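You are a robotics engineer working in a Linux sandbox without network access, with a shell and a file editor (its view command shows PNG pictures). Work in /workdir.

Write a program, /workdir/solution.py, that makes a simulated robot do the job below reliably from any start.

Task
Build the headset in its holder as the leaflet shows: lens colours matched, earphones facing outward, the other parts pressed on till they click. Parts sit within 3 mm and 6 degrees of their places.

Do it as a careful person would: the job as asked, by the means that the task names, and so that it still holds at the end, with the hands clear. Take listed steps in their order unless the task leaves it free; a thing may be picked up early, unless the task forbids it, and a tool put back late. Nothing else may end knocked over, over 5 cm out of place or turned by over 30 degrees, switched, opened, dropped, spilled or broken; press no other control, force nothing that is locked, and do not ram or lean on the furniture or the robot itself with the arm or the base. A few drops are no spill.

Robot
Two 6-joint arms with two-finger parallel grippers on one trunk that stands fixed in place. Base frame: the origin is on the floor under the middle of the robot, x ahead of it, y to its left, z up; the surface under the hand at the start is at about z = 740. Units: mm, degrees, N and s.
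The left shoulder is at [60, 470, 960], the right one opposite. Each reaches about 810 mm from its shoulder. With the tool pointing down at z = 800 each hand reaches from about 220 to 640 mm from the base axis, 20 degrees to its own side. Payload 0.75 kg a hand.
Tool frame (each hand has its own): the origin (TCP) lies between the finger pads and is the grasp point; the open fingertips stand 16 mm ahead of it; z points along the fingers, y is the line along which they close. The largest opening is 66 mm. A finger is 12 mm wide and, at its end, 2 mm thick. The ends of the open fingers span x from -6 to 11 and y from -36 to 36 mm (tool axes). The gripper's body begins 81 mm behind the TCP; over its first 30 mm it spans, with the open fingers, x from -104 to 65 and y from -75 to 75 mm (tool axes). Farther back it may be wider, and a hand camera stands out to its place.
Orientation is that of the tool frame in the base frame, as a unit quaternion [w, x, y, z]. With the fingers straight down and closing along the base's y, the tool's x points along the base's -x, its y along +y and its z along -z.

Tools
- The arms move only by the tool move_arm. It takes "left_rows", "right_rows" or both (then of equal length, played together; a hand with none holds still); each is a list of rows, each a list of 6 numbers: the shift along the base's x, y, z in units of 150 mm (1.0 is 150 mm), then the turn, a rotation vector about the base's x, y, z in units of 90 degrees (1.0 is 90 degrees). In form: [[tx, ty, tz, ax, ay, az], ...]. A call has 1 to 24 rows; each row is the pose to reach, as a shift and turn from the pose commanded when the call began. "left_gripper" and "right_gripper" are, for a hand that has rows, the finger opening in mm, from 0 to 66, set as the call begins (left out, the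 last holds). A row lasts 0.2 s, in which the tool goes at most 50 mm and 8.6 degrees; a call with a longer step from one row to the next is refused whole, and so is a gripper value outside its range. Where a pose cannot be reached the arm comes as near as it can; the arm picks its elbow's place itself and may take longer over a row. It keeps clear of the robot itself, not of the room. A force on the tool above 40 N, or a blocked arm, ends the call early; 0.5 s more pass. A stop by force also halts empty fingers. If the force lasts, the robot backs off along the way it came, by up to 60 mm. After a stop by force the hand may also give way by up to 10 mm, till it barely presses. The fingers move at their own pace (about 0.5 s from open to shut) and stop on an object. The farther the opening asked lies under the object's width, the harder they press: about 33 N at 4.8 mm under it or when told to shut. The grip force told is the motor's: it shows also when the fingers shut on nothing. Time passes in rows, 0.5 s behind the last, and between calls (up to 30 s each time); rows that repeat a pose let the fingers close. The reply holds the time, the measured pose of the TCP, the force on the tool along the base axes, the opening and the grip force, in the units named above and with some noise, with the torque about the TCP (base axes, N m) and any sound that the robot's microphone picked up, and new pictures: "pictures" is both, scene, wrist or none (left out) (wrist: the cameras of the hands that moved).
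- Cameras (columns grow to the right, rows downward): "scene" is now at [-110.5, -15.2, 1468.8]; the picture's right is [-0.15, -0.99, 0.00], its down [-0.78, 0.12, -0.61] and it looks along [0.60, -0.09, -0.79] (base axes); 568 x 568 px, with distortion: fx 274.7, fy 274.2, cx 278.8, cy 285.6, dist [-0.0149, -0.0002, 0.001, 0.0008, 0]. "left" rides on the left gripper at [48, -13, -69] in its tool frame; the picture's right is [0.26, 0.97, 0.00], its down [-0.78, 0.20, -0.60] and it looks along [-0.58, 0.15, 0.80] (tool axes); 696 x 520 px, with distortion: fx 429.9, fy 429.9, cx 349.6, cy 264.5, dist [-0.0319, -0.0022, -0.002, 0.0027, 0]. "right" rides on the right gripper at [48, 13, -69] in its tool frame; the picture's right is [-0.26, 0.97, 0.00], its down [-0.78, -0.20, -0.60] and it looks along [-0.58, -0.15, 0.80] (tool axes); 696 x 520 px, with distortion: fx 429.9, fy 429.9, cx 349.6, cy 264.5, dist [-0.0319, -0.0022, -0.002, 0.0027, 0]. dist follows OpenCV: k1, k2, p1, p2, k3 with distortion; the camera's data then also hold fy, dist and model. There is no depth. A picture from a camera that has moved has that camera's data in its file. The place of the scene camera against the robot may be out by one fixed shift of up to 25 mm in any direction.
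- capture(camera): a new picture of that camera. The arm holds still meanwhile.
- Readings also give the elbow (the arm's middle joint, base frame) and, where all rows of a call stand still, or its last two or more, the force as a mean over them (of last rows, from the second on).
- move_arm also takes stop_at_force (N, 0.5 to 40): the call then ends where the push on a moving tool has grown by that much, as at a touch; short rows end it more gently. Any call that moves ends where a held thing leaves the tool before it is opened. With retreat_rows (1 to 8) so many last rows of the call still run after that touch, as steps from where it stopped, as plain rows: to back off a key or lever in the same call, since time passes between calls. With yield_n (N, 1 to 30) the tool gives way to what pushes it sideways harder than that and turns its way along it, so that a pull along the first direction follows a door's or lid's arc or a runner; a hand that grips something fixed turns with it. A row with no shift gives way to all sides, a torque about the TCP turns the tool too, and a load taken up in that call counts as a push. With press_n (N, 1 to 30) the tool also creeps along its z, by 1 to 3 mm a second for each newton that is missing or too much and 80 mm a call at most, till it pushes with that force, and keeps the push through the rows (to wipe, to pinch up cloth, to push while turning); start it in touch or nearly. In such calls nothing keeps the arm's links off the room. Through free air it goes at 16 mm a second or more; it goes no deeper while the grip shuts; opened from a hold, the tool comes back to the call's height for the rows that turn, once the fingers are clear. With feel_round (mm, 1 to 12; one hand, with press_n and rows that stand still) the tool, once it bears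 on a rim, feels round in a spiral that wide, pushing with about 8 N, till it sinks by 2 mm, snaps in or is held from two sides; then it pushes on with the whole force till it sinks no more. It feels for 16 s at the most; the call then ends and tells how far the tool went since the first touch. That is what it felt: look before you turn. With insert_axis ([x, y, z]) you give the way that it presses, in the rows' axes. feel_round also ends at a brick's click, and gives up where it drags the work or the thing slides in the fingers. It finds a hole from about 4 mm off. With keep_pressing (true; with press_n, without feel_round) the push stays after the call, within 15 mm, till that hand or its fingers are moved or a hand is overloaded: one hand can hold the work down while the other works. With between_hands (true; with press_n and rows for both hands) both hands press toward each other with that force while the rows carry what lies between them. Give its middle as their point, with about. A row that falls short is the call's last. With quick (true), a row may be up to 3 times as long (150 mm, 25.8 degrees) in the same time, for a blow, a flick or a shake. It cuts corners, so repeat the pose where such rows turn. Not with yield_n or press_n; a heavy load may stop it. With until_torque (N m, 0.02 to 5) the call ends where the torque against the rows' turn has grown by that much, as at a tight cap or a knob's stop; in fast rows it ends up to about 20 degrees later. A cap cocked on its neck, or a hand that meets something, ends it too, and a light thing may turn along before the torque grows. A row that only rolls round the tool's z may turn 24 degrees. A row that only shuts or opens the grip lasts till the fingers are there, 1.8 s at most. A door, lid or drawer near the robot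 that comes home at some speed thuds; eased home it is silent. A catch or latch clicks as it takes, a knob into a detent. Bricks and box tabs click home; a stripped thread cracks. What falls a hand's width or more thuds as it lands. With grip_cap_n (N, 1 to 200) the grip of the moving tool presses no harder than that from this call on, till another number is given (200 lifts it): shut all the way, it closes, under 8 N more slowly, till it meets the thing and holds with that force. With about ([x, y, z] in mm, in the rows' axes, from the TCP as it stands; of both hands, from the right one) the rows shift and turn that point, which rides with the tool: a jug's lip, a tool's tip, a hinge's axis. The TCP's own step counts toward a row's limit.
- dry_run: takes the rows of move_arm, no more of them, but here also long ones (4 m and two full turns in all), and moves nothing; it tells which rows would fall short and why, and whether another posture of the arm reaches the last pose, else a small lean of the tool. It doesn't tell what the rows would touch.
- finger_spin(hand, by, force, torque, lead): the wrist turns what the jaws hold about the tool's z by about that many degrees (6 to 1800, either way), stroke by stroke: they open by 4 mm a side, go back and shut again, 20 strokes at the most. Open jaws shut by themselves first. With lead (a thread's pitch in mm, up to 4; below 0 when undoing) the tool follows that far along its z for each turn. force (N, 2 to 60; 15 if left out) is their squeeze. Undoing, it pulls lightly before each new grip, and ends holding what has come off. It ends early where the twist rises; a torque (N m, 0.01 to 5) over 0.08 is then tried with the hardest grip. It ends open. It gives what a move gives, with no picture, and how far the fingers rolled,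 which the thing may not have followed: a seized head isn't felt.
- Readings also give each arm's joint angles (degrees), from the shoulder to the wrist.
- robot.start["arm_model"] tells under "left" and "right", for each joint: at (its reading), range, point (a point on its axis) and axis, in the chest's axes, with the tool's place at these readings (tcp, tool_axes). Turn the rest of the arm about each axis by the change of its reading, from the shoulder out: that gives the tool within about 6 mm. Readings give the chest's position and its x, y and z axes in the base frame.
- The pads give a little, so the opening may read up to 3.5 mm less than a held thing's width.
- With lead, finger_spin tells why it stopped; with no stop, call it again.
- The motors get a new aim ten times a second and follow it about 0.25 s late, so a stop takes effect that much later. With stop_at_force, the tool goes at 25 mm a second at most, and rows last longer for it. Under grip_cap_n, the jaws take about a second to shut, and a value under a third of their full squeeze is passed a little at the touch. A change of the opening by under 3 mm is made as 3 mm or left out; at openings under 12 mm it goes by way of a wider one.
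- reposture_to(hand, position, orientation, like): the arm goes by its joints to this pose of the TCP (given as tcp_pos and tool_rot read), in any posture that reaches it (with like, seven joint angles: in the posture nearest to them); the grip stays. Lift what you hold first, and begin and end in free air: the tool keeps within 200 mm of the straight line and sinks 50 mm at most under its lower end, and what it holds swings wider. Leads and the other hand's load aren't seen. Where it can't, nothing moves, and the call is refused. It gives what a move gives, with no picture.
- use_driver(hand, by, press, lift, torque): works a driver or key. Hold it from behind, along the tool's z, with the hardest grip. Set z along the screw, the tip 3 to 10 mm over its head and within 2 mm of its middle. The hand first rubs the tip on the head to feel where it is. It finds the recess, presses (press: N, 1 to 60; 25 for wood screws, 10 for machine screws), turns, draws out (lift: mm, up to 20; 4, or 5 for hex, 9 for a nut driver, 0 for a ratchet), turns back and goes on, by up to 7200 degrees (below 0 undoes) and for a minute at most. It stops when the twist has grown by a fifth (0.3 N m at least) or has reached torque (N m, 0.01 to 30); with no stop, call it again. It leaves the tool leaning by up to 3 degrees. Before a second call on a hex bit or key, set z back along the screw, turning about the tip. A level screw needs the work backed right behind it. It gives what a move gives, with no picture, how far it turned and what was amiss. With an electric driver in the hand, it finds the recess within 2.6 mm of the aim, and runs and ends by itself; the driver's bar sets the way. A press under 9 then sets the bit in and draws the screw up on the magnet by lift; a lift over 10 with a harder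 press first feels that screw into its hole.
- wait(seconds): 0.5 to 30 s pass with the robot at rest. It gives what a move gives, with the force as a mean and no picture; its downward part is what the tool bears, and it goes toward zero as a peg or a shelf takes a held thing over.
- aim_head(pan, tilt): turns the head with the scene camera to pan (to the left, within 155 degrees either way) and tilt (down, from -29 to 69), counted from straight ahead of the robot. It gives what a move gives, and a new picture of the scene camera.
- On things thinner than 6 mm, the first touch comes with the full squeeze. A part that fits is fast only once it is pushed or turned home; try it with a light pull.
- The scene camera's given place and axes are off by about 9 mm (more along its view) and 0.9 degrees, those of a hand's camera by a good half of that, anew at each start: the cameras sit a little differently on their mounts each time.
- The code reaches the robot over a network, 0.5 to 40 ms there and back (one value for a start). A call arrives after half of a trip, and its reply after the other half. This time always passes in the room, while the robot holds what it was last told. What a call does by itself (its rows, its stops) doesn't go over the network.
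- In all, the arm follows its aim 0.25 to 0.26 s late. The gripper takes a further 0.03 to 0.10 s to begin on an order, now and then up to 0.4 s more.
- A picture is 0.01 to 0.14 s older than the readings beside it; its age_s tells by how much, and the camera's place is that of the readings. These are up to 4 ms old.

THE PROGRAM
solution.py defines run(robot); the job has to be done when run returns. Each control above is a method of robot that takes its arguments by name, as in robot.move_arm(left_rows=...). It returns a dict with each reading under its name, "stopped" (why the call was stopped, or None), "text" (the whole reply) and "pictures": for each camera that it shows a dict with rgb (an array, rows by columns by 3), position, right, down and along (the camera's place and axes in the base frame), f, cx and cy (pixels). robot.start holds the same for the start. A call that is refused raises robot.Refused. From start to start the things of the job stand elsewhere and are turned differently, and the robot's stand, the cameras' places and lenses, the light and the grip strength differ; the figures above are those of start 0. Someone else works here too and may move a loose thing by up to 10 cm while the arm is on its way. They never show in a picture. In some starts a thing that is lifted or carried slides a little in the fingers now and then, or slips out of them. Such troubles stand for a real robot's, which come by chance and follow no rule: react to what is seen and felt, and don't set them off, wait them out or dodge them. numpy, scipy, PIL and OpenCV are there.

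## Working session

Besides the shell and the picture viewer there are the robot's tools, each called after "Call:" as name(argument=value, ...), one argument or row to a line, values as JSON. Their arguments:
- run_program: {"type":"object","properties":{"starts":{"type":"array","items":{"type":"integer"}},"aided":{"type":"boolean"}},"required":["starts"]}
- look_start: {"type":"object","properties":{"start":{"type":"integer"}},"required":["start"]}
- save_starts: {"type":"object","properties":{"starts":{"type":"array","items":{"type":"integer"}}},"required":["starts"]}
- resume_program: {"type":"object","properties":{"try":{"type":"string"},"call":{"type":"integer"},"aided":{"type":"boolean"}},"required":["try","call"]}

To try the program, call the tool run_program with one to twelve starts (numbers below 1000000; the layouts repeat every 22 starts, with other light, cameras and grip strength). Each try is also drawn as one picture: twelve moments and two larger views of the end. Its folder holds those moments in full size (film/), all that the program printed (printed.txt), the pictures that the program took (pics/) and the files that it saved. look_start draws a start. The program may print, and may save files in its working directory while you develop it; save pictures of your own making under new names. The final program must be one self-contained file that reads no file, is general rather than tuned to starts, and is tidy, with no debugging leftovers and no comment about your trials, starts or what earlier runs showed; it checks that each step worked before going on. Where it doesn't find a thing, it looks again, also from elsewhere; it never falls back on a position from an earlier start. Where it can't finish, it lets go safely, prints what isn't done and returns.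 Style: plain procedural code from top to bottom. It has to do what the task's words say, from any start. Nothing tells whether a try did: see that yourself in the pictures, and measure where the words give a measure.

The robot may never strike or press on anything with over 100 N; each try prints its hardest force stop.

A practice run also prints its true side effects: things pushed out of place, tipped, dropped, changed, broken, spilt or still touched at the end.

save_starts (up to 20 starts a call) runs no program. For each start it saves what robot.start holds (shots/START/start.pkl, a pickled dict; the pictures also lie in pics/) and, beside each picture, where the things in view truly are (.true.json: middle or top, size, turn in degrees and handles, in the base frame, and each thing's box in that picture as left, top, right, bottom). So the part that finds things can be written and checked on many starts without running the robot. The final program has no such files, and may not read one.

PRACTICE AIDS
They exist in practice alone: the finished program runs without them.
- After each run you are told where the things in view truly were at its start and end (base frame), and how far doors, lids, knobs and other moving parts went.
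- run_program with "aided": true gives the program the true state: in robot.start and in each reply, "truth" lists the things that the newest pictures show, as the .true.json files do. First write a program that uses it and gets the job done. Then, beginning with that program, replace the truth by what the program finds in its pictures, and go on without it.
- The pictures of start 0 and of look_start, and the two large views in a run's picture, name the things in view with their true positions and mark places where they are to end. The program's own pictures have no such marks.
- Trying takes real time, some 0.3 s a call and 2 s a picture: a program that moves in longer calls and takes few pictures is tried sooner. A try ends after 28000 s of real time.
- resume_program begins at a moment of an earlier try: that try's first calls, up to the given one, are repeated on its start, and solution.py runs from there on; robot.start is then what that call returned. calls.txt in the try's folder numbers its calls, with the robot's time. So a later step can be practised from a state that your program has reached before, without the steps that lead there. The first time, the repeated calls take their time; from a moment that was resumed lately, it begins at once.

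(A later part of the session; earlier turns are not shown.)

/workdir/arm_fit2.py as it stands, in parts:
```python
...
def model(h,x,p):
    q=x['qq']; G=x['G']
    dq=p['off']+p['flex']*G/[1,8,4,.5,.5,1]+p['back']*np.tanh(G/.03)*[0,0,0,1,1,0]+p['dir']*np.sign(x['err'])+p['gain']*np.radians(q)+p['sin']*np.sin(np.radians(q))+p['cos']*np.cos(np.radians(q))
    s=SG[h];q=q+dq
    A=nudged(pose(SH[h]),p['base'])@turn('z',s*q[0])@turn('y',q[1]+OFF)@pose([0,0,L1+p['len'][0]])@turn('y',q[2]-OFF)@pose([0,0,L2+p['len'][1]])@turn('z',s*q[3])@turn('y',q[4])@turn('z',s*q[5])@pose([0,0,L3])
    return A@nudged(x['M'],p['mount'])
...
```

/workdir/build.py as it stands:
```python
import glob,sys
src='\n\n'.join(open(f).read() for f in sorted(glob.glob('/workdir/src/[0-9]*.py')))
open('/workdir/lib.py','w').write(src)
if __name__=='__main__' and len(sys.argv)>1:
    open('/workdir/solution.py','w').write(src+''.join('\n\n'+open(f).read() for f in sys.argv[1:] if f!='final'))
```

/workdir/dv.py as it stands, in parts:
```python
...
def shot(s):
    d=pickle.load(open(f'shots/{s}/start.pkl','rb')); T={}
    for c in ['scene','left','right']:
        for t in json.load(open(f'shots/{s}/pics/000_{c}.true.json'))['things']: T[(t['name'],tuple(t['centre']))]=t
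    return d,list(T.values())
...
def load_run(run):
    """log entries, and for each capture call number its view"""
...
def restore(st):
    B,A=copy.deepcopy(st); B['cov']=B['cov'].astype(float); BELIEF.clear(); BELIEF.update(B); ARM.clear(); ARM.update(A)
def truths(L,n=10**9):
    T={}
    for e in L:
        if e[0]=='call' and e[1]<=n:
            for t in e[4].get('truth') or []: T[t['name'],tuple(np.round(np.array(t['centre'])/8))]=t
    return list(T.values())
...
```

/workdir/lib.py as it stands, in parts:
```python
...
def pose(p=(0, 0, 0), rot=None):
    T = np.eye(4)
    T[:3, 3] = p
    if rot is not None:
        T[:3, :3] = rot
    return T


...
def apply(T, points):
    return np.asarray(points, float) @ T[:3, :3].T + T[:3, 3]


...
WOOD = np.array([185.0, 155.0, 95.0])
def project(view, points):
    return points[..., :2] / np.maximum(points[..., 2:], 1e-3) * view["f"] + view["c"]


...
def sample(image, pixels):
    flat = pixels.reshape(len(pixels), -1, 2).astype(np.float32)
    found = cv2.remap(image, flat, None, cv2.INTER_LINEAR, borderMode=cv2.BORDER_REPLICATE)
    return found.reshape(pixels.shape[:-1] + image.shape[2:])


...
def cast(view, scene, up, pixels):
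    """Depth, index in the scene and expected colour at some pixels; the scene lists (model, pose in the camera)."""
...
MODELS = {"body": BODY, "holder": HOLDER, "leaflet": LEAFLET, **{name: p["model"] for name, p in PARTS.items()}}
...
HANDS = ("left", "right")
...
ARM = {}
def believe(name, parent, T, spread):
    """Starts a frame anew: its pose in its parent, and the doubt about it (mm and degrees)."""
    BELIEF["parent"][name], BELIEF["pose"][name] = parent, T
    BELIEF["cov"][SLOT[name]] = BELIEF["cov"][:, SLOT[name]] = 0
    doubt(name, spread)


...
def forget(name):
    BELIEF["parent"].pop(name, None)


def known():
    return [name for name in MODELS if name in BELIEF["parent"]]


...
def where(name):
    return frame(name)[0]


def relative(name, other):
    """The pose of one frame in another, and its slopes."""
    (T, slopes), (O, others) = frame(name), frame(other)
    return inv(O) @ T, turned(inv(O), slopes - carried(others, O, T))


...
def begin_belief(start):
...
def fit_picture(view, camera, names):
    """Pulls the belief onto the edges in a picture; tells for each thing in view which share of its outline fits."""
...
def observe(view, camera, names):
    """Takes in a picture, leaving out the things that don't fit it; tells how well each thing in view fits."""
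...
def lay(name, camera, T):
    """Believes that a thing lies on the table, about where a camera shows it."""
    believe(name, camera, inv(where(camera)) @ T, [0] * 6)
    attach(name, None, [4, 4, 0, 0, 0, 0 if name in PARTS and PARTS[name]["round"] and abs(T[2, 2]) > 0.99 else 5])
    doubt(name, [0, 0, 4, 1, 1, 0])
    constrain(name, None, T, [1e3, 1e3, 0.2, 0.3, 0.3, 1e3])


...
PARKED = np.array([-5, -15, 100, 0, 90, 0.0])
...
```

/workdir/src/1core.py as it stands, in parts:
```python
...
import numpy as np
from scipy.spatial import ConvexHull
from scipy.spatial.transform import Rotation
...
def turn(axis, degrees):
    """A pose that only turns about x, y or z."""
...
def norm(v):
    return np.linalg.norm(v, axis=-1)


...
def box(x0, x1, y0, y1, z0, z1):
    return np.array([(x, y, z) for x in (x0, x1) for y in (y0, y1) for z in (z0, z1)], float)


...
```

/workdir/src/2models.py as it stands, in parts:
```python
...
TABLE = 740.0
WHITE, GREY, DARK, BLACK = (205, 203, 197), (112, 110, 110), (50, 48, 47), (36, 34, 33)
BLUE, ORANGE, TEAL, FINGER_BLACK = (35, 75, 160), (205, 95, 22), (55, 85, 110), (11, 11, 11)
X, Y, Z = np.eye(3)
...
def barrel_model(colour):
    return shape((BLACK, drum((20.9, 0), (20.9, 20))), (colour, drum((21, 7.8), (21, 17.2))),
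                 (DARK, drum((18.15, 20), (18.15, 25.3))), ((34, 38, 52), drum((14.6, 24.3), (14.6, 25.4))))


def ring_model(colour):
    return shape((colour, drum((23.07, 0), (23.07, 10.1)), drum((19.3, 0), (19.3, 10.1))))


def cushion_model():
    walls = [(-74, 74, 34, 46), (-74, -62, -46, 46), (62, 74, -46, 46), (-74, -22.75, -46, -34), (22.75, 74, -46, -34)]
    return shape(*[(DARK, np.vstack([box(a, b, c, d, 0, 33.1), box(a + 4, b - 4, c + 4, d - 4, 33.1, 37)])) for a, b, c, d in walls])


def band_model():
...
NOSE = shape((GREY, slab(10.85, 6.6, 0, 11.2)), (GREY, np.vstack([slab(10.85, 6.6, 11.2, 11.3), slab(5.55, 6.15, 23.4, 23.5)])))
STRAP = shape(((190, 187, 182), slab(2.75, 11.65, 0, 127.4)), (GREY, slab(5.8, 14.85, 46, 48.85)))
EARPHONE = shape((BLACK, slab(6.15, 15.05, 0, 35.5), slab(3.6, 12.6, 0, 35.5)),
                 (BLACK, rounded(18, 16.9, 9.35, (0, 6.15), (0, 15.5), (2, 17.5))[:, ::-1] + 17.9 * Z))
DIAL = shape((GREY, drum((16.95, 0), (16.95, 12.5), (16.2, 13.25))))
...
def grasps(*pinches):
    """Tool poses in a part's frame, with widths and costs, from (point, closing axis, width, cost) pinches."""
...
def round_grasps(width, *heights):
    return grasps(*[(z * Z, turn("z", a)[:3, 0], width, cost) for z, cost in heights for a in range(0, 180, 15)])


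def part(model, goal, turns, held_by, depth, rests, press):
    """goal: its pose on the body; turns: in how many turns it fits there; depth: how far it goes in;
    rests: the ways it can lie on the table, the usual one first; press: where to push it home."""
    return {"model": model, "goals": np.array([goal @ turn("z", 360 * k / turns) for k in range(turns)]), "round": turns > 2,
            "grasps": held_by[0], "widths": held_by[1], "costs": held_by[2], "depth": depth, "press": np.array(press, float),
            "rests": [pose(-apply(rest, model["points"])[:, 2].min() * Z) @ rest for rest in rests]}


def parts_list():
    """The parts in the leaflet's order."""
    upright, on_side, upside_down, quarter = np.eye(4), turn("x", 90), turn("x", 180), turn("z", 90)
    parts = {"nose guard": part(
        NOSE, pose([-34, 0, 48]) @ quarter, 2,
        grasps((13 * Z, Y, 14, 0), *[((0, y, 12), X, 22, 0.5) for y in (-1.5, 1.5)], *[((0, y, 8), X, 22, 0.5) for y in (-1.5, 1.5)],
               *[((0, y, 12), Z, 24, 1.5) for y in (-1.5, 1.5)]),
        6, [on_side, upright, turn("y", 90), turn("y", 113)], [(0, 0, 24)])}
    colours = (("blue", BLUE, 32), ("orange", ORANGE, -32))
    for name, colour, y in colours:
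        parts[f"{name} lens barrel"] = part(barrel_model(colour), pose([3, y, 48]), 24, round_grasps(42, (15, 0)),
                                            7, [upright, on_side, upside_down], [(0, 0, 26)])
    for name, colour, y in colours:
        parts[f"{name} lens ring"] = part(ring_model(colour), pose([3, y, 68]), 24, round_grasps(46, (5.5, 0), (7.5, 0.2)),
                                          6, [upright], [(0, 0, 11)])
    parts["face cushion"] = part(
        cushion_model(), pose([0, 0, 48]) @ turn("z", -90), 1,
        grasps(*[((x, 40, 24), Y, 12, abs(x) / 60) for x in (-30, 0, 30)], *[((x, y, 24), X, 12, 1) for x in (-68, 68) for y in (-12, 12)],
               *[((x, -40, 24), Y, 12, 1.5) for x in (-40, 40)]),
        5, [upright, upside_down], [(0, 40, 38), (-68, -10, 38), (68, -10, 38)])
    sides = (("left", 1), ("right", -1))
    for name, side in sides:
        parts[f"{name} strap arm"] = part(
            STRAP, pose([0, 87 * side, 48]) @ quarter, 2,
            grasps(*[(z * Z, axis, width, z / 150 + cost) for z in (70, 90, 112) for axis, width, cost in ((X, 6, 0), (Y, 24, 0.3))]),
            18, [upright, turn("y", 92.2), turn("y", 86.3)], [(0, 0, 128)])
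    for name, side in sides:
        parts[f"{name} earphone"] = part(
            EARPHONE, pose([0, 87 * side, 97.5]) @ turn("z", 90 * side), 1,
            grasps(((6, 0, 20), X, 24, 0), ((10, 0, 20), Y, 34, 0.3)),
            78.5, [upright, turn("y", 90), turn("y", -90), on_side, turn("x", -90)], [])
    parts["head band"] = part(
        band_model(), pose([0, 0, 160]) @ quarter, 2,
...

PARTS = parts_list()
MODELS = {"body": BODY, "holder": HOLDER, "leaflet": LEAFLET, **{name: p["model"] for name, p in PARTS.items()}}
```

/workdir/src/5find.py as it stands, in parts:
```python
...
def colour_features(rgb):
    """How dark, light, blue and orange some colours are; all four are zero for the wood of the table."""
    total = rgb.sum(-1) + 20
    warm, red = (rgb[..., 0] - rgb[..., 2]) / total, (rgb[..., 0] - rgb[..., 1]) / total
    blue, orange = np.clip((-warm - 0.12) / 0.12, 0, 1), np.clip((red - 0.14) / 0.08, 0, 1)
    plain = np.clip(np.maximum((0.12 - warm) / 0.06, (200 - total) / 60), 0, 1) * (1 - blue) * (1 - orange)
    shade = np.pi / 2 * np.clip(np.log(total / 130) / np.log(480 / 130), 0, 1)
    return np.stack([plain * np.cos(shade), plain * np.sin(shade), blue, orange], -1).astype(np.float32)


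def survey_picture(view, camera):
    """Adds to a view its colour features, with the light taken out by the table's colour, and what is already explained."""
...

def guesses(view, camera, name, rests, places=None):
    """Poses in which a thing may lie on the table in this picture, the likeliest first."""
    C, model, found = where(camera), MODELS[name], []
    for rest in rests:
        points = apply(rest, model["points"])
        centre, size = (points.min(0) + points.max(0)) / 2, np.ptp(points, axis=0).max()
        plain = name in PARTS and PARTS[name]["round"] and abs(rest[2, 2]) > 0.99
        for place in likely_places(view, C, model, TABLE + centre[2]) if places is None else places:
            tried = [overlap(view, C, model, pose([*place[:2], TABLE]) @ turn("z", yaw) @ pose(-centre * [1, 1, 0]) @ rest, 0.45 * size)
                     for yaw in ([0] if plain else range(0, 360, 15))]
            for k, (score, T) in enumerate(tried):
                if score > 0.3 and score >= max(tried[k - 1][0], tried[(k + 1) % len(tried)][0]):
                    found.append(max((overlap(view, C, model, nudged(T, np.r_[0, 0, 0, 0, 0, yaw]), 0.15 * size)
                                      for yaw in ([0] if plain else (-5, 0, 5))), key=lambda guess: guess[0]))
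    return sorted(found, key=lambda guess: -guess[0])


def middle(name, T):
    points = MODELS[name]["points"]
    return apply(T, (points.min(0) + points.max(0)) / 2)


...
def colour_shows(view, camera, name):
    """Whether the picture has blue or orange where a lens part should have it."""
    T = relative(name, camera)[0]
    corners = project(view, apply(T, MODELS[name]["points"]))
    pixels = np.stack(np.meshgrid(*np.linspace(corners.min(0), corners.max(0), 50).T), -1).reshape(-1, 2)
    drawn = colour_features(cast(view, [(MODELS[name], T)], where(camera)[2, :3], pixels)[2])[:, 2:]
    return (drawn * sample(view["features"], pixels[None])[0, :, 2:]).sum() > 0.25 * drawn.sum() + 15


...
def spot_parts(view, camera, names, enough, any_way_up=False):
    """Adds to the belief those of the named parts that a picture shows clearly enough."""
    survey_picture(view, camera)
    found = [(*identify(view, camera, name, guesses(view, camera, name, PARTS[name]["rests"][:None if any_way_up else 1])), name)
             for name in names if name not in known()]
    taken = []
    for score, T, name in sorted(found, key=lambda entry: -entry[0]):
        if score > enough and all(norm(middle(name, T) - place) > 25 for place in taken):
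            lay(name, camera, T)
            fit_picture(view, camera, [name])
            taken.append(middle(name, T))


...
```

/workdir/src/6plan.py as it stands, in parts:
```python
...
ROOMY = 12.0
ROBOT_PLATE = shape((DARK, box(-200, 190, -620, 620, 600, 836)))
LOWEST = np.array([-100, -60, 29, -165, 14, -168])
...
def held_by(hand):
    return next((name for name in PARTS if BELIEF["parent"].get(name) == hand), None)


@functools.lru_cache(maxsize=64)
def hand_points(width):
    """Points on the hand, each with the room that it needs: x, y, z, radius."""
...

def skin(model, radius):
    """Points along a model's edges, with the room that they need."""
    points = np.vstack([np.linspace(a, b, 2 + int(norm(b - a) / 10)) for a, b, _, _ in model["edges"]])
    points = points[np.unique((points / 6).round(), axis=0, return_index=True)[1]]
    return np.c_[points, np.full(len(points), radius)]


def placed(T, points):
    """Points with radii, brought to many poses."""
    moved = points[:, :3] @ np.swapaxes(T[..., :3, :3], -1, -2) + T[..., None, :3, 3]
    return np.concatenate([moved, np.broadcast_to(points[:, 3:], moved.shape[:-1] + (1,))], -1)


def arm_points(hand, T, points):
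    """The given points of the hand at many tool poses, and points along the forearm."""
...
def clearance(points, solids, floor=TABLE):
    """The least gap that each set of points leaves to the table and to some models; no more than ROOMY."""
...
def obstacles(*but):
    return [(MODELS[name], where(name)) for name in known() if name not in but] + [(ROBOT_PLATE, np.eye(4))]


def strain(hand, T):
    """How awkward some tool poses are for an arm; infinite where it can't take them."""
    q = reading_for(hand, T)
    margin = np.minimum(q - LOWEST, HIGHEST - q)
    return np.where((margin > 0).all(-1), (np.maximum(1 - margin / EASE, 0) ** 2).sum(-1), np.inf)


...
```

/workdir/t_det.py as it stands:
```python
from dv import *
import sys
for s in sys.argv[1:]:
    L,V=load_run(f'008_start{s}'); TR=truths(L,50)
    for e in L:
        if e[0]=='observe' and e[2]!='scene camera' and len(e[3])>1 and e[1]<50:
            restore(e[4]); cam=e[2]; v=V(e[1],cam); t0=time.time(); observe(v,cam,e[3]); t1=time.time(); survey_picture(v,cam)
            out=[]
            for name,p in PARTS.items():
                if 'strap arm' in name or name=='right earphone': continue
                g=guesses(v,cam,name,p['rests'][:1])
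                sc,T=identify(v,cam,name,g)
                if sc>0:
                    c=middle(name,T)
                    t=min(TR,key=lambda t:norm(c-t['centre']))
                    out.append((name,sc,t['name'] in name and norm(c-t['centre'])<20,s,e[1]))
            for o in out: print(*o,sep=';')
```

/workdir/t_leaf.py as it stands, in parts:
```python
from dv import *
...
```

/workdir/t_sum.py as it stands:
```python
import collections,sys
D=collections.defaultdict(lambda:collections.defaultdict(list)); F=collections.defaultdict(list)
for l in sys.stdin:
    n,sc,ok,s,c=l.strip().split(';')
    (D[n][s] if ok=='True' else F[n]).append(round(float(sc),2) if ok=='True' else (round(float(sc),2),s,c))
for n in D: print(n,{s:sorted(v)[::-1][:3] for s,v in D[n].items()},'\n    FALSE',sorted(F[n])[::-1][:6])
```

```bash
cd /workdir; cat > t_col.py <<'E'
from dv import *
import sys,collections
R=collections.defaultdict(list)
for s in sys.argv[1:]:
    L,V=load_run(f'008_start{s}'); TR=truths(L,50)
    for e in L:
        if e[0]=='observe' and e[2]!='scene camera' and len(e[3])>1 and e[1]<50:
            restore(e[4]); cam=e[2]; v=V(e[1],cam); observe(v,cam,e[3]); survey_picture(v,cam)
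            off=where('body')[:3,3]-[t for t in TR if t['name']=='headset body'][0]['centre']; off[2]=0
            rgb=cv2.GaussianBlur(v['rgb'],(0,0),.6); total=rgb.sum(-1)+20
            wood=np.median(rgb[((rgb[..., 0] - rgb[..., 2]) / total > 0.07) & ((rgb[..., 0] - rgb[..., 1]) / total < 0.11) & (total > 170)],0); rgb=rgb*WOOD/wood
            for t in TR:
                name=t['name']
                if name in('blue lens ring','blue lens barrel','strap dial','orange lens barrel'):
                    lay(name,cam,pose(np.r_[(t['centre']+off)[:2],740])); f=fit_picture(v,cam,[name]).get(name,0)
                    if f>.6:
                        T=relative(name,cam)[0]; co=project(v,apply(T,MODELS[name]['points']))
                        px=np.stack(np.meshgrid(*np.linspace(co.min(0),co.max(0),50).T),-1).reshape(-1,2)
                        _,o,c=cast(v,[(MODELS[name],T)],where(cam)[2,:3],px)
                        m=(o>=0)&((colour_features(c)[:,2:].sum(1)>.5)|('dial' in name))&(sample(v['free'],px[None])[0]>.5)
                        if m.sum()>30:
                            x=sample(rgb.astype(np.float32),px[None])[0][m]; w=(x[:,0]-x[:,2])/(x.sum(1)+20)
                            R[name].append((s,e[1],int(m.sum()),np.median(x,0).round().tolist(),np.percentile(w,[20,50,80]).round(2).tolist()))
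                    forget(name)
for n in R:
    print(n)
    for r in R[n][:11]: print('  ',*r)
E
OMP_NUM_THREADS=1 python3 t_col.py 1 2 3
```

```text
strap dial
   1 14 1778 [138.0, 134.0, 117.0] [0.04, 0.06, 0.1]
   1 24 1748 [130.0, 127.0, 109.0] [0.04, 0.05, 0.1]
   1 40 1810 [128.0, 125.0, 111.0] [0.04, 0.05, 0.07]
   1 46 1696 [168.0, 162.0, 146.0] [0.04, 0.04, 0.05]
   2 14 1862 [137.0, 132.0, 113.0] [0.04, 0.06, 0.12]
   2 16 1923 [85.0, 76.0, 58.0] [0.05, 0.1, 0.13]
   2 36 1766 [162.0, 156.0, 134.0] [0.06, 0.06, 0.13]
   2 40 1877 [133.0, 127.0, 104.0] [0.07, 0.08, 0.1]
   2 42 1797 [126.0, 120.0, 100.0] [0.07, 0.07, 0.07]
   3 14 1642 [128.0, 124.0, 109.0] [0.04, 0.05, 0.1]
   3 36 576 [55.0, 50.0, 39.0] [0.05, 0.1, 0.12]
orange lens barrel
   1 18 123 [92.0, 54.0, 28.0] [0.28, 0.32, 0.35]
   1 22 357 [121.0, 59.0, 21.0] [0.4, 0.46, 0.49]
   1 36 370 [136.0, 66.0, 27.0] [0.37, 0.43, 0.46]
   2 18 180 [90.0, 47.0, 20.0] [0.33, 0.38, 0.41]
   2 20 291 [95.0, 46.0, 15.0] [0.4, 0.45, 0.5]
   2 36 384 [92.0, 43.0, 13.0] [0.43, 0.48, 0.51]
   3 14 63 [71.0, 43.0, 24.0] [0.26, 0.29, 0.31]
   3 16 173 [176.0, 85.0, 25.0] [0.44, 0.49, 0.52]
   3 18 343 [124.0, 63.0, 23.0] [0.39, 0.44, 0.48]
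   3 24 155 [95.0, 54.0, 28.0] [0.29, 0.34, 0.37]
blue lens barrel
   1 20 139 [55.0, 55.0, 55.0] [-0.03, 0.0, 0.06]
   1 36 399 [55.0, 71.0, 96.0] [-0.22, -0.17, -0.1]
   2 12 35 [82.0, 73.0, 62.0] [0.08, 0.1, 0.11]
   2 14 212 [47.0, 54.0, 63.0] [-0.12, -0.08, -0.02]
   2 16 328 [37.0, 46.0, 56.0] [-0.13, -0.12, -0.05]
   2 18 104 [61.0, 57.0, 48.0] [0.05, 0.07, 0.09]
   2 36 327 [35.0, 47.0, 61.0] [-0.2, -0.14, -0.08]
   3 18 247 [46.0, 65.0, 96.0] [-0.25, -0.22, -0.16]
   3 36 356 [45.0, 59.0, 77.0] [-0.19, -0.15, -0.09]
blue lens ring
   1 22 1079 [59.0, 82.0, 121.0] [-0.26, -0.23, -0.14]
   1 24 799 [61.0, 88.0, 130.0] [-0.27, -0.24, -0.15]
   2 12 929 [97.0, 117.0, 129.0] [-0.21, -0.14, 0.09]
   2 14 565 [68.0, 79.0, 102.0] [-0.21, -0.17, -0.09]
   2 16 1376 [38.0, 52.0, 74.0] [-0.22, -0.19, -0.13]
   2 18 970 [79.0, 97.0, 120.0] [-0.16, -0.11, -0.0]
   2 34 764 [83.0, 100.0, 127.0] [-0.19, -0.15, -0.04]
   2 36 1150 [52.0, 64.0, 84.0] [-0.22, -0.18, -0.08]
   2 38 824 [64.0, 77.0, 102.0] [-0.22, -0.19, -0.04]
   3 12 1080 [50.0, 67.0, 105.0] [-0.27, -0.24, -0.13]
   3 14 666 [50.0, 74.0, 107.0] [-0.27, -0.23, -0.15]
```

```bash
cd /workdir; python3 - <<'E'
p='src/5find.py'; s=open(p).read()
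s=s.replace("np.clip((-warm - 0.12) / 0.12, 0, 1)","np.clip((-warm - 0.05) / 0.1, 0, 1)")
s=s.replace("""    drawn = colour_features(cast(view, [(MODELS[name], T)], where(camera)[2, :3], pixels)[2])[:, 2:]
""","""    colour = cast(view, [(MODELS[name], T)], where(camera)[2, :3], pixels)[2]
    drawn = colour_features(colour)[:, 2:] * (colour.max(1, keepdims=True) > 60)
""")
s=s.replace("if score > enough and all(","if score > enough + 0.16 * (np.ptp(MODELS[name][\"points\"], axis=0).max() < 40) and all(")
s=s.replace('that a picture shows clearly enough."""','that a picture shows clearly enough; small ones have to show more clearly."""')
open(p,'w').write(s)
p='src/2models.py'; s=open(p).read()
s=s.replace("(35, 75, 160)","(45, 75, 135)").replace("(34, 38, 52)","(32, 37, 50)")
open(p,'w').write(s)
E
OMP_NUM_THREADS=1 python3 t_det.py 0 1 2 > v/a.txt & OMP_NUM_THREADS=1 python3 t_det.py 3 18 8 > v/b.txt; wait; cat v/a.txt v/b.txt | python3 t_sum.py
```

```text
orange lens barrel {'0': [0.79, 0.72, 0.68], '1': [0.7, 0.65, 0.49], '2': [0.75, 0.64, 0.56], '3': [0.75, 0.67, 0.52], '18': [0.82, 0.82, 0.78], '8': [0.76, 0.67, 0.54]} 
    FALSE []
face cushion {'0': [0.72, 0.68, 0.62], '1': [0.64, 0.44, 0.43], '2': [0.71, 0.44, 0.37], '3': [0.67, 0.48, 0.43], '18': [0.63, 0.61, 0.58], '8': [0.64, 0.61, 0.6]} 
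    FALSE [(0.43, '3', '16')]
left earphone {'0': [0.89, 0.87, 0.85], '1': [0.78, 0.75, 0.74], '2': [0.88, 0.83, 0.82], '3': [0.82, 0.8, 0.77], '18': [0.83, 0.82], '8': [0.87, 0.8, 0.73]} 
    FALSE [(0.61, '8', '36'), (0.6, '3', '44'), (0.59, '1', '34'), (0.59, '0', '36'), (0.57, '18', '44'), (0.54, '2', '12')]
strap dial {'0': [0.84, 0.81, 0.8], '1': [0.86, 0.83, 0.82], '2': [0.79, 0.78, 0.75], '3': [0.86, 0.77], '18': [0.82, 0.8, 0.49], '8': [0.87, 0.86, 0.85]} 
    FALSE [(0.56, '1', '22'), (0.47, '0', '38'), (0.42, '3', '36'), (0.41, '2', '34'), (0.39, '0', '34'), (0.28, '3', '34')]
nose guard {'0': [0.73, 0.72, 0.67], '1': [0.81, 0.79, 0.77], '2': [0.83, 0.81, 0.8], '3': [0.84, 0.8, 0.79], '18': [0.85, 0.84, 0.82], '8': [0.54]} 
    FALSE [(0.62, '8', '12'), (0.6, '1', '40'), (0.58, '8', '24'), (0.58, '1', '46'), (0.58, '0', '12'), (0.56, '18', '40')]
blue lens barrel {'0': [0.8, 0.76, 0.73], '1': [0.58], '2': [0.65, 0.59, 0.46], '3': [0.72, 0.71], '18': [0.73, 0.63, 0.53], '8': [0.71, 0.62, 0.59]} 
    FALSE []
blue lens ring {'0': [0.71, 0.69], '1': [0.74, 0.72], '2': [0.8, 0.73, 0.6], '3': [0.75, 0.74, 0.72], '18': [0.72, 0.71, 0.65], '8': [0.75, 0.75, 0.63]} 
    FALSE []
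orange lens ring {'0': [0.83, 0.82, 0.71], '1': [0.8, 0.8, 0.79], '2': [0.86, 0.84, 0.55], '3': [0.81, 0.71], '18': [0.86, 0.85, 0.75], '8': [0.83, 0.82, 0.44]} 
    FALSE [(0.36, '2', '38')]
head band {'0': [0.62, 0.52], '1': [0.73, 0.59, 0.57], '2': [0.69, 0.65, 0.53], '3': [0.79, 0.78, 0.48], '18': [0.69, 0.65, 0.64], '8': [0.8, 0.76, 0.75]} 
    FALSE [(0.31, '2', '14')]
```

```bash
cd /workdir; cat >> src/6plan.py <<'E'


# ---------------------------------------------------------------- how to take a part and where to bring it

OPEN_TO_TAKE, OPEN_TO_LEAVE, HOVER = 14.0, 8.0, 55.0


def backed_off(tools, distance):
    """Tool poses drawn back from a grasp: straight up where the fingers close level, else along the fingers."""
    level = np.abs(tools[..., 2, 1:2]) < 0.5
    backed = tools.copy()
    backed[..., :3, 3] += distance * np.where(level, Z, -tools[..., :3, 2])
    return backed


def ease(hand, name, poses, rise):
    """How awkward each grasp of a part is in some poses that differ only in place and heading, leaving other things aside."""
    part = PARTS[name]
    points = placed(poses[0] @ part["grasps"], hand_points(part["widths"]))
    able = (points[..., 2] - points[..., 3]).min(1) > TABLE - 1
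    tools = poses[:, None] @ part["grasps"][able]
    cost = np.full((len(poses), len(able)), np.inf)
    lean = np.degrees(np.arccos(np.clip(-tools[..., 2, 2], -1, 1)))
    cost[:, able] = np.maximum(strain(hand, tools), strain(hand, pose(rise * Z) @ tools) / 2) + np.minimum((lean / 50) ** 2, 2)
    return cost + part["costs"] / 2


def room(hand, name, T, rise, opening, wanted=True):
    """The cost of each grasp of a part in one pose, with what little room the other things leave."""
    part, solids = PARTS[name], obstacles(name)
    cost = np.where(wanted, ease(hand, name, T[None], rise)[0], np.inf)
    stages = [(0, opening, True), (0, 0, False), (15, opening, True), (35, opening, True), (HOVER, opening, True)]
    tight = np.zeros(len(cost))
    for back, wider, with_itself in stages:
        able = np.flatnonzero(np.isfinite(cost + tight))
        points = arm_points(hand, backed_off(T @ part["grasps"][able], back), hand_points(part["widths"][able] + wider))
        gap = clearance(points, solids, TABLE - 3)
        if with_itself:
            gap = np.minimum(gap, clearance(points, [(MODELS[name], T)], 0) + 3)
        tight[able] = np.maximum(tight[able], np.where(gap > 1.5, (np.maximum(7 - gap, 0) / 3.5) ** 2, np.inf))
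    return cost + tight


def best_pair(name, takes, leaves):
    """The cheapest grasp for taking and leaving a part: its cost, its index, and in which of its turns the part is left."""
    total = takes + leaves[PARTS[name]["twins"]]
    k, index = np.unravel_index(total.argmin(), total.shape)
    return total[k, index], index, turn("z", 360 * k / len(total))


def free_poses(name, rest):
    """Poses on the bare table, amid where the parts lay, in which a part may be set down."""
    places = np.stack(np.meshgrid(np.arange(290, 640, 35), np.arange(-420, 400, 35), [TABLE]), -1).reshape(-1, 3)
    places = places[(np.c_[places[:, :2], np.ones(len(places))] @ BARE["planes"].T).max(1) < 0]
    reach = norm(apply(rest, MODELS[name]["points"])[:, :2] - middle(name, rest)[:2]).max()
    ball = np.c_[places + 8 * Z, np.full(len(places), reach + 10)][:, None]
    places = places[clearance(ball, obstacles(name), 0) > 0]
    yaws = [0] if PARTS[name]["round"] and abs(rest[2, 2]) > 0.99 else range(0, 360, 15)
    turned_rests = np.array([turn("z", yaw) @ pose(-middle(name, rest) * [1, 1, 0]) @ rest for yaw in yaws])
    return np.array([pose(place) @ turned_rests for place in places]).reshape(-1, 4, 4)


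def next_move(name):
    """The best way to bring a part nearer to its place: cost, hand, grasp index, and the pose to leave it in on the body or the table."""
    part, T = PARTS[name], where(name)
    goal, rise, twins = where("body") @ part["goal"], part["depth"] + 25, part["twins"]
    takes = {hand: room(hand, name, T, HOVER, OPEN_TO_TAKE) for hand in HANDS}
    fits = {hand: room(hand, name, goal, rise, OPEN_TO_LEAVE) for hand in HANDS}
    moves = []
    for hand in HANDS:
        cost, index, spin = best_pair(name, takes[hand], 1.5 * fits[hand])
        moves.append((cost, hand, index, "body", part["goal"] @ spin))
    if min(move[0] for move in moves) < EASY:
        return min(moves, key=lambda move: move[0])
    fits = {hand: 1.5 * cost[twins].min(0) for hand, cost in fits.items()}
    for rest, risk in part["rests"]:
        poses = free_poses(name, rest)
        if not len(poses) or not np.isfinite(risk):
            continue
        there = {hand: ease(hand, name, poses, HOVER) for hand in HANDS}
        first = np.min([(there[hand] + takes[hand][twins].min(0)).min(1) for hand in HANDS], 0)
        then = np.min([(there[hand] + fits[hand]).min(1) for hand in HANDS], 0)
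        handy = np.min([there[hand].min(1) for hand in HANDS], 0)
        promise = first + np.minimum(then, 20 + handy)
        for k in np.argsort(promise)[:min(np.isfinite(promise).sum(), 60):5]:
            onward = min((room(hand, name, poses[k], HOVER, OPEN_TO_TAKE, np.isfinite(fits[hand])) + fits[hand]).min() for hand in HANDS)
            for hand in HANDS:
                leaves = room(hand, name, poses[k], HOVER, OPEN_TO_LEAVE, np.isfinite(takes[hand][twins].min(0)))
                cost, index, spin = best_pair(name, takes[hand], leaves)
                moves.append((cost + min(onward, 20 + handy[k]) + risk, hand, index, None, poses[k] @ spin))
    return min(moves, key=lambda move: move[0])


EASY = 6.0
BARE = {}
E
python3 - <<'E'
p='/workdir/src/6plan.py'; s=open(p).read()
a=s.index("@functools.lru_cache(maxsize=64)\ndef hand_points"); b=s.index("def skin")
s=s[:a]+'''def shut_hand():
    """Points on the shut hand: x, y, z, the room that each needs, and to which side it moves as the fingers open."""
    points = []
    for back in (0, 3, 7, 12, 18, 25, 33, 43, 54, 65, 78):
        low, high = max(-0.5 - 0.353 * back, -23), 9.5 + 0.205 * back + 7 * (back > 50)
        for y in {0.095 * back + 0.9, min(0.9 + 0.425 * back, 18.3 + 0.095 * back)}:
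            points += [(x, side * y, 15.4 - back, 0.05 * back, side) for x in np.linspace(low, high, 3 + back // 18) for side in (1, -1)]
    points += [(x, y, z, 12, 0) for x in (-16, 3, 22) for y in np.linspace(-69, 69, 9) for z in (-86, -105)]
    points += [(x, y, z, 17, 0) for x, z in ((54, -76), (45, -100), (-40, -112), (-65, -118), (-93, -107), (-95, -122)) for y in (-13, 13)]
    return np.array(points + [(0, 0, z, 42, 0) for z in (-135, -165, -200)])


SHUT_HAND = shut_hand()


def hand_points(width):
    return SHUT_HAND[:, :4] + np.multiply.outer(np.minimum(width, 66) / 2, np.outer(SHUT_HAND[:, 4], [0, 1, 0, 0]))


'''+s[b:]
s=s.replace("moved = points[:, :3] @","moved = points[..., :3] @").replace("np.broadcast_to(points[:, 3:],","np.broadcast_to(points[..., 3:],")
s=s.replace("box(-200, 190, -620, 620, 600, 836)","box(-200, 185, -620, 620, 600, 840)")
open(p,'w').write(s)
p='/workdir/src/2models.py'; s=open(p).read()
a=s.index("def part("); b=s.index("PARTS = parts_list()")
s=s[:a]+'''def part(model, goal, turns, held_by, depth, rests, press):
    """goal: its pose on the body; turns: in how many turns it fits there; depth: how far it goes in;
    rests: the ways it can lie on the table, the usual one first, each with the risk of setting it down so; press: where to push it home."""
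    flat = [(turn("z", 360 * k / turns) @ held_by[0]).reshape(-1, 16) for k in range(turns)]
    return {"model": model, "goal": goal, "round": turns > 2, "twins": cKDTree(flat[0]).query(flat)[1],
            "grasps": held_by[0], "widths": held_by[1], "costs": held_by[2], "depth": depth, "press": np.array(press, float),
            "rests": [(pose(-apply(rest, model["points"])[:, 2].min() * Z) @ rest, risk) for rest, risk in rests]}


def parts_list():
    """The parts in the leaflet's order."""
    upright, on_side, upside_down, quarter, never = np.eye(4), turn("x", 90), turn("x", 180), turn("z", 90), np.inf
    parts = {"nose guard": part(
        NOSE, pose([-34, 0, 48]) @ quarter, 2,
        grasps((13 * Z, Y, 14, 0), *[((0, y, z), X, 22, 0.5) for y in (-1.5, 1.5) for z in (8, 12)],
               *[((0, y, 12), Z, 24, 1.5) for y in (-1.5, 1.5)]),
        6, [(on_side, 2), (upright, 2), (turn("y", 90), never), (turn("y", 113), never)], [(0, 0, 24)])}
    colours = (("blue", BLUE, 32), ("orange", ORANGE, -32))
    for name, colour, y in colours:
        parts[f"{name} lens barrel"] = part(barrel_model(colour), pose([3, y, 48]), 24, round_grasps(42, (15, 0)),
                                            7, [(upright, 2), (on_side, 8), (upside_down, never)], [(0, 0, 26)])
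    for name, colour, y in colours:
        parts[f"{name} lens ring"] = part(ring_model(colour), pose([3, y, 68]), 24, round_grasps(46, (5.5, 0), (7.5, 0.2)),
                                          6, [(upright, 2)], [(0, 0, 11)])
    parts["face cushion"] = part(
        cushion_model(), pose([0, 0, 48]) @ turn("z", -90), 1,
        grasps(*[((x, 40, 24), Y, 12, abs(x) / 60) for x in (-30, 0, 30)], *[((x, y, 24), X, 12, 1) for x in (-68, 68) for y in (-12, 12)],
               *[((x, -40, 24), Y, 12, 1.5) for x in (-40, 40)]),
        5, [(upright, 2), (upside_down, never)], [(0, 40, 38), (-68, -10, 38), (68, -10, 38)])
    sides = (("left", 1), ("right", -1))
    for name, side in sides:
        parts[f"{name} strap arm"] = part(
            STRAP, pose([0, 87 * side, 48]) @ quarter, 2,
            grasps(*[(z * Z, axis, width, z / 150 + cost) for z in (70, 90, 112) for axis, width, cost in ((X, 6, 0), (Y, 24, 0.3))]),
            18, [(turn("y", 92.2), 3), (turn("y", 86.3), never)], [(0, 0, 128)])
    for name, side in sides:
        parts[f"{name} earphone"] = part(
            EARPHONE, pose([0, 87 * side, 97.5]) @ turn("z", 90 * side), 1,
            grasps(((6, 0, 20), X, 24, 0), ((10, 0, 20), Y, 34, 0.3)),
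            78.5, [(upright, 2), (turn("y", 90), 4), (turn("y", -90), 4), (on_side, 4), (turn("x", -90), 4)], [])
    parts["head band"] = part(
        band_model(), pose([0, 0, 160]) @ quarter, 2,
        grasps(*[((0, y, 63.5), Z, 28.5, 0) for y in (-12, 12)], (66 * Z, Y, 45, 0),
               *[((x, y, 12), X, 12.6, 2) for x in (-87, 87) for y in (-3, 3)]),
        16, [(turn("x", 83), 2), (upright, 2)], [(-20, 0, 78), (20, 0, 78)])
    parts["strap dial"] = part(DIAL, pose([0, 0, 238]), 24, round_grasps(34, (6.5, 0), (8.5, 0.2)), 8, [(upright, 2)], [(0, 0, 14)])
    return parts


'''+s[b:]
open(p,'w').write(s)
p='/workdir/src/1core.py'; s=open(p).read()
s=s.replace("import ConvexHull","import ConvexHull, cKDTree"); open(p,'w').write(s)
p='/workdir/src/5find.py'; s=open(p).read()
s=s.replace('''PARTS[name]["rests"][:None if any_way_up else 1])), name)''','''rests(name)[:None if any_way_up else 1])), name)''')
s=s.replace('''def middle(name, T):''','''def rests(name):
    return [rest for rest, _ in PARTS[name]["rests"]]


def middle(name, T):''').replace("def guesses(view, camera, name, rests, places=None):","def guesses(view, camera, name, ways_up, places=None):").replace("for rest in rests:","for rest in ways_up:")
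open(p,'w').write(s)
E
cat > t_yaw.py <<'E'
from dv import *
import sys
for s in (0,3):
    L,V=load_run(f'008_start{s}'); TR=truths(L,50); got=set()
    for e in L:
        if e[0]=='observe' and e[2]!='scene camera' and len(e[3])>1 and e[1]<50:
            restore(e[4]); cam=e[2]; v=V(e[1],cam); observe(v,cam,e[3])
            spot_parts(v,cam,[n for n in('nose guard','face cushion','left earphone','head band') if n not in got],.5)
            for n in known():
                if n in PARTS and 'strap arm' not in n:
                    got.add(n); T=where(n); c=middle(n,T); t=min(TR,key=lambda t:norm(c-t['centre']))
                    print(n,t['yaw'],t['tilt'],'x axis heading',np.degrees(np.arctan2(T[1,0],T[0,0])).round(1),T[2,:3],c-t['centre'])
print([t for t in shot(0)[1] if t['name']=='leaflet'])
E
OMP_NUM_THREADS=1 python3 t_yaw.py; grep -n "leaflet" t_leaf.py | head
```

```text
left earphone 63.0 0 x axis heading 62.2 [-0. -0.  1.] [-5.   -0.37 -0.02]
nose guard 111.0 90 x axis heading 111.4 [0. 1. 0.] [-5.95 -6.39 -0.39]
face cushion -161.0 0 x axis heading -160.9 [ 0.   -0.01  1.  ] [-7.93 -1.91 -0.59]
head band -12.0 83 x axis heading -11.6 [0.   0.99 0.12] [-3.09 -0.98 -0.84]
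nose guard -161.0 90 x axis heading -162.2 [-0.  1. -0.] [ 0.63 -5.55 -0.4 ]
left earphone -154.0 0 x axis heading -155.5 [ 0. -0.  1.] [ 0.54 -4.61 -0.02]
face cushion 160.0 0 x axis heading 159.0 [-0.01  0.    1.  ] [ 4.46 -3.09 -0.49]
head band 44.0 83 x axis heading 44.3 [0.   0.99 0.13] [ 7.02 -2.28 -0.63]
[{'name': 'leaflet', 'centre': [757.0, -48.0, 873.0], 'size': [420.0, 193.0, 265.0], 'yaw': -97.0, 'tilt': 0, 'foot_top_z': [740.0, 1005.0], 'box': [494, 246, 684, 534]}]
9:    b=[x for x in T if x['name'].endswith('body')][0]; l=[x for x in T if x['name']=='leaflet'][0]
12:    MODELS['leaflet']=shape(*leaf(P))
13:    believe('leaflet',None,pose([*l['centre'][:2],740])@turn('z',l['yaw']+90)@pose([-96,0,0]),[.3]*6)
```

```bash
cd /workdir; cat >> dv.py <<'E'
def world(s):
    """belief set from the truth of a saved start"""
    d,TR=shot(s); begin_belief(d)
    for h in HANDS: ARM[h]['q']=PARKED.copy()
    b=[t for t in TR if t['name']=='headset body'][0]
    believe('body',None,pose([*b['centre'][:2],740]),[0]*6); believe('holder','body',np.eye(4),[0]*6)
    for n,x in (('left strap arm',-80),('right strap arm',-20)): believe(n,'holder',pose([x,-178,4]),[0]*6)
    l=[t for t in TR if t['name']=='leaflet']
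    believe('leaflet',None,pose([*l[0]['centre'][:2],740])@turn('z',l[0]['yaw']+90)@pose([-86,0,0]) if l else pose([b['centre'][0]+200,b['centre'][1],740]),[0]*6)
    for t in TR:
        n=t['name']
        if n=='earphone': n='right earphone' if 'left earphone' in known() else 'left earphone'
        if n in PARTS:
            T=turn('z',t['yaw'])@rests(n)[0]; believe(n,None,pose(np.r_[(t['centre']-middle(n,T))[:2],740])@T,[0]*6)
    BARE['planes']=ConvexHull([where(n)[:2,3] for n in known() if n!='leaflet']).equations
    return [n for n in PARTS if n not in known()]
def lean_of(T): return int(np.degrees(np.arccos(np.clip(-T[2,2],-1,1))))
E
cat > t_plan.py <<'E'
from dv import *
import sys
for s in map(int,sys.argv[1:]):
    miss=world(s); out=[]; t0=time.time()
    for n in PARTS:
        if n in miss: believe(n,'body',PARTS[n]['goal'],[0]*6); continue
        o=n.replace('lens ','').replace('strap ','')[:11]+':'
        for k in range(4):
            cost,hand,i,par,T=next_move(n)
            if not np.isfinite(cost): o+=' FAIL@'+str(where(n)[:2,3].round()); believe(n,'body',PARTS[n]['goal'],[0]*6); break
            a=lean_of(where(n)@PARTS[n]['grasps'][i]); believe(n,par,T,[0]*6); b=lean_of(where(n)@PARTS[n]['grasps'][i])
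            o+=f" {hand[0]}{cost:.0f}({a},{b})"+('' if par else '>')
            if par: break
        out.append(o)
    print(s,where('body')[:2,3],f'{time.time()-t0:.0f}s','miss',len(miss),' | '.join(out),flush=True)
E
export OMP_NUM_THREADS=1; python3 t_plan.py 0 1 2 3 4 5 6 7 8 9 10 > v/a.txt 2>&1 & python3 t_plan.py 11 12 13 14 15 16 17 18 19 20 21 > v/b.txt 2>&1; wait; cat v/a.txt v/b.txt
```

```text
Traceback (most recent call last):
  File "/workdir/t_plan.py", line 1, in <module>
    from dv import *
  File "/workdir/dv.py", line 5, in <module>
    np.set_printoptions(precision=2,suppress=True,linewidth=190)
    ^^
NameError: name 'np' is not defined
11 [ 547. -115.] 7s miss 0 nose guard: r24(0,0)> r23(0,0)> r7(37,52)> r1(0,0) | blue barrel: l3(0,0)> r1(14,14) | orange barr: r1(7,7) | blue ring: r3(22,22) | orange ring: r1(0,0) | face cushio: l5(7,7)> r3(22,22) | left arm: r2(29,29) | right arm: r1(0,0) | left earpho: r3(45,45) | right earph: r1(7,7) | head band: r4(23,90) | dial: r3(30,30)
12 [547.  35.] 5s miss 0 nose guard: l23(0,0)> l23(0,0)> l23(0,0)> l23(0,0)> | blue barrel: l1(14,14) | orange barr: l2(29,29) | blue ring: l2(14,14) | orange ring: l3(29,29) | face cushio: l4(7,7) | left arm: l6(60,60) | right arm: r2(29,29) | left earpho: l1(14,14) | right earph: r2(37,37) | head band: FAIL@[ 681. -316.] | dial: l5(45,45)
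13 [497. -65.] 6s miss 0 nose guard: r23(0,0)> r23(0,0)> r23(0,0)> r5(37,52)> | blue barrel: l2(29,29) | orange barr: l4(45,45) | blue ring: r2(14,14) | orange ring: r2(7,7) | face cushio: l3(22,22) | left arm: r2(37,37) | right arm: r1(0,0) | left earpho: l2(22,22) | right earph: r1(7,7) | head band: r3(7,90) | dial: r2(22,22)
14 [547. -15.] 5s miss 0 nose guard: l23(0,0)> l8(45,44)> r3(22,22) | blue barrel: l2(29,29) | orange barr: l4(37,37) | blue ring: l3(30,30) | orange ring: r3(22,22) | face cushio: l3(22,22) | left arm: r11(67,24)> l4(2,90) | right arm: r1(14,14) | left earpho: l4(45,45) | right earph: r3(30,30) | head band: r3(7,90) | dial: l4(44,44)
15 [547. -15.] 5s miss 0 nose guard: r9(45,45)> r3(22,22) | blue barrel: l2(29,29) | orange barr: l4(37,37) | blue ring: l3(30,30) | orange ring: r3(22,22) | face cushio: l5(7,7)> l3(30,30) | left arm: r11(67,24)> l4(2,90) | right arm: r1(14,14) | left earpho: r4(0,0)> l2(29,29) | right earph: r1(22,22) | head band: r3(16,90) | dial: FAIL@[659. -86.]
16 [497.  35.] 4s miss 0 nose guard: r6(45,45)> l1(7,7) | blue barrel: l1(14,14) | orange barr: l2(22,22) | blue ring: l2(7,7) | orange ring: l3(22,22) | face cushio: l3(14,14) | left arm: l3(44,44) | right arm: r1(14,14) | left earpho: r3(14,14)> l1(7,7) | right earph: r1(22,22) | head band: r3(7,90) | dial: l3(22,22)
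17 [497. -65.] 3s miss 0 nose guard: l7(45,45)> r1(0,0) | blue barrel: l2(29,29) | orange barr: r3(37,37) | blue ring: r2(14,14) | orange ring: r1(0,0) | face cushio: l3(30,30) | left arm: r2(37,37) | right arm: r1(0,0) | left earpho: r3(45,45) | right earph: r0(0,0) | head band: r4(30,90) | dial: r2(22,22)
18 [497.  85.] 2s miss 0 nose guard: FAIL@[615.  65.] | blue barrel: l0(0,0) | orange barr: l1(7,7) | blue ring: l1(0,0) | orange ring: l3(22,22) | face cushio: l1(14,14) | left arm: l2(30,30) | right arm: r2(29,29) | left earpho: l0(0,0) | right earph: r2(29,29) | head band: r3(16,90) | dial: r5(52,52)
19 [497. -15.] 5s miss 0 nose guard: r6(37,52)> r2(7,7) | blue barrel: l1(14,14) | orange barr: l2(30,30) | blue ring: FAIL@[607.  -2.] | orange ring: r2(7,7) | face cushio: l3(22,22) | left arm: r3(44,44) | right arm: r1(7,7) | left earpho: r3(0,0)> l1(14,14) | right earph: l3(0,0)> r1(14,14) | head band: r3(7,90) | dial: r4(37,37)
20 [547. -15.] 6s miss 0 nose guard: l8(45,45)> r3(22,22) | blue barrel: l2(29,29) | orange barr: l4(45,45) | blue ring: l3(29,29) | orange ring: r3(22,22) | face cushio: l4(22,22) | left arm: r11(67,24)> l4(2,90) | right arm: r1(14,14) | left earpho: l2(29,29) | right earph: l3(0,0)> r1(22,22) | head band: r13(30,30)> l3(7,90) | dial: r4(37,37)
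21 [497. -65.] 3s miss 0 nose guard: l5(37,52)> r1(0,0) | blue barrel: l2(29,29) | orange barr: r0(0,0) | blue ring: r2(14,14) | orange ring: r1(0,0) | face cushio: l3(22,22) | left arm: r2(37,37) | right arm: r1(0,0) | left earpho: l1(30,30) | right earph: r0(0,0) | head band: r3(10,90) | dial: r2(22,22)
```

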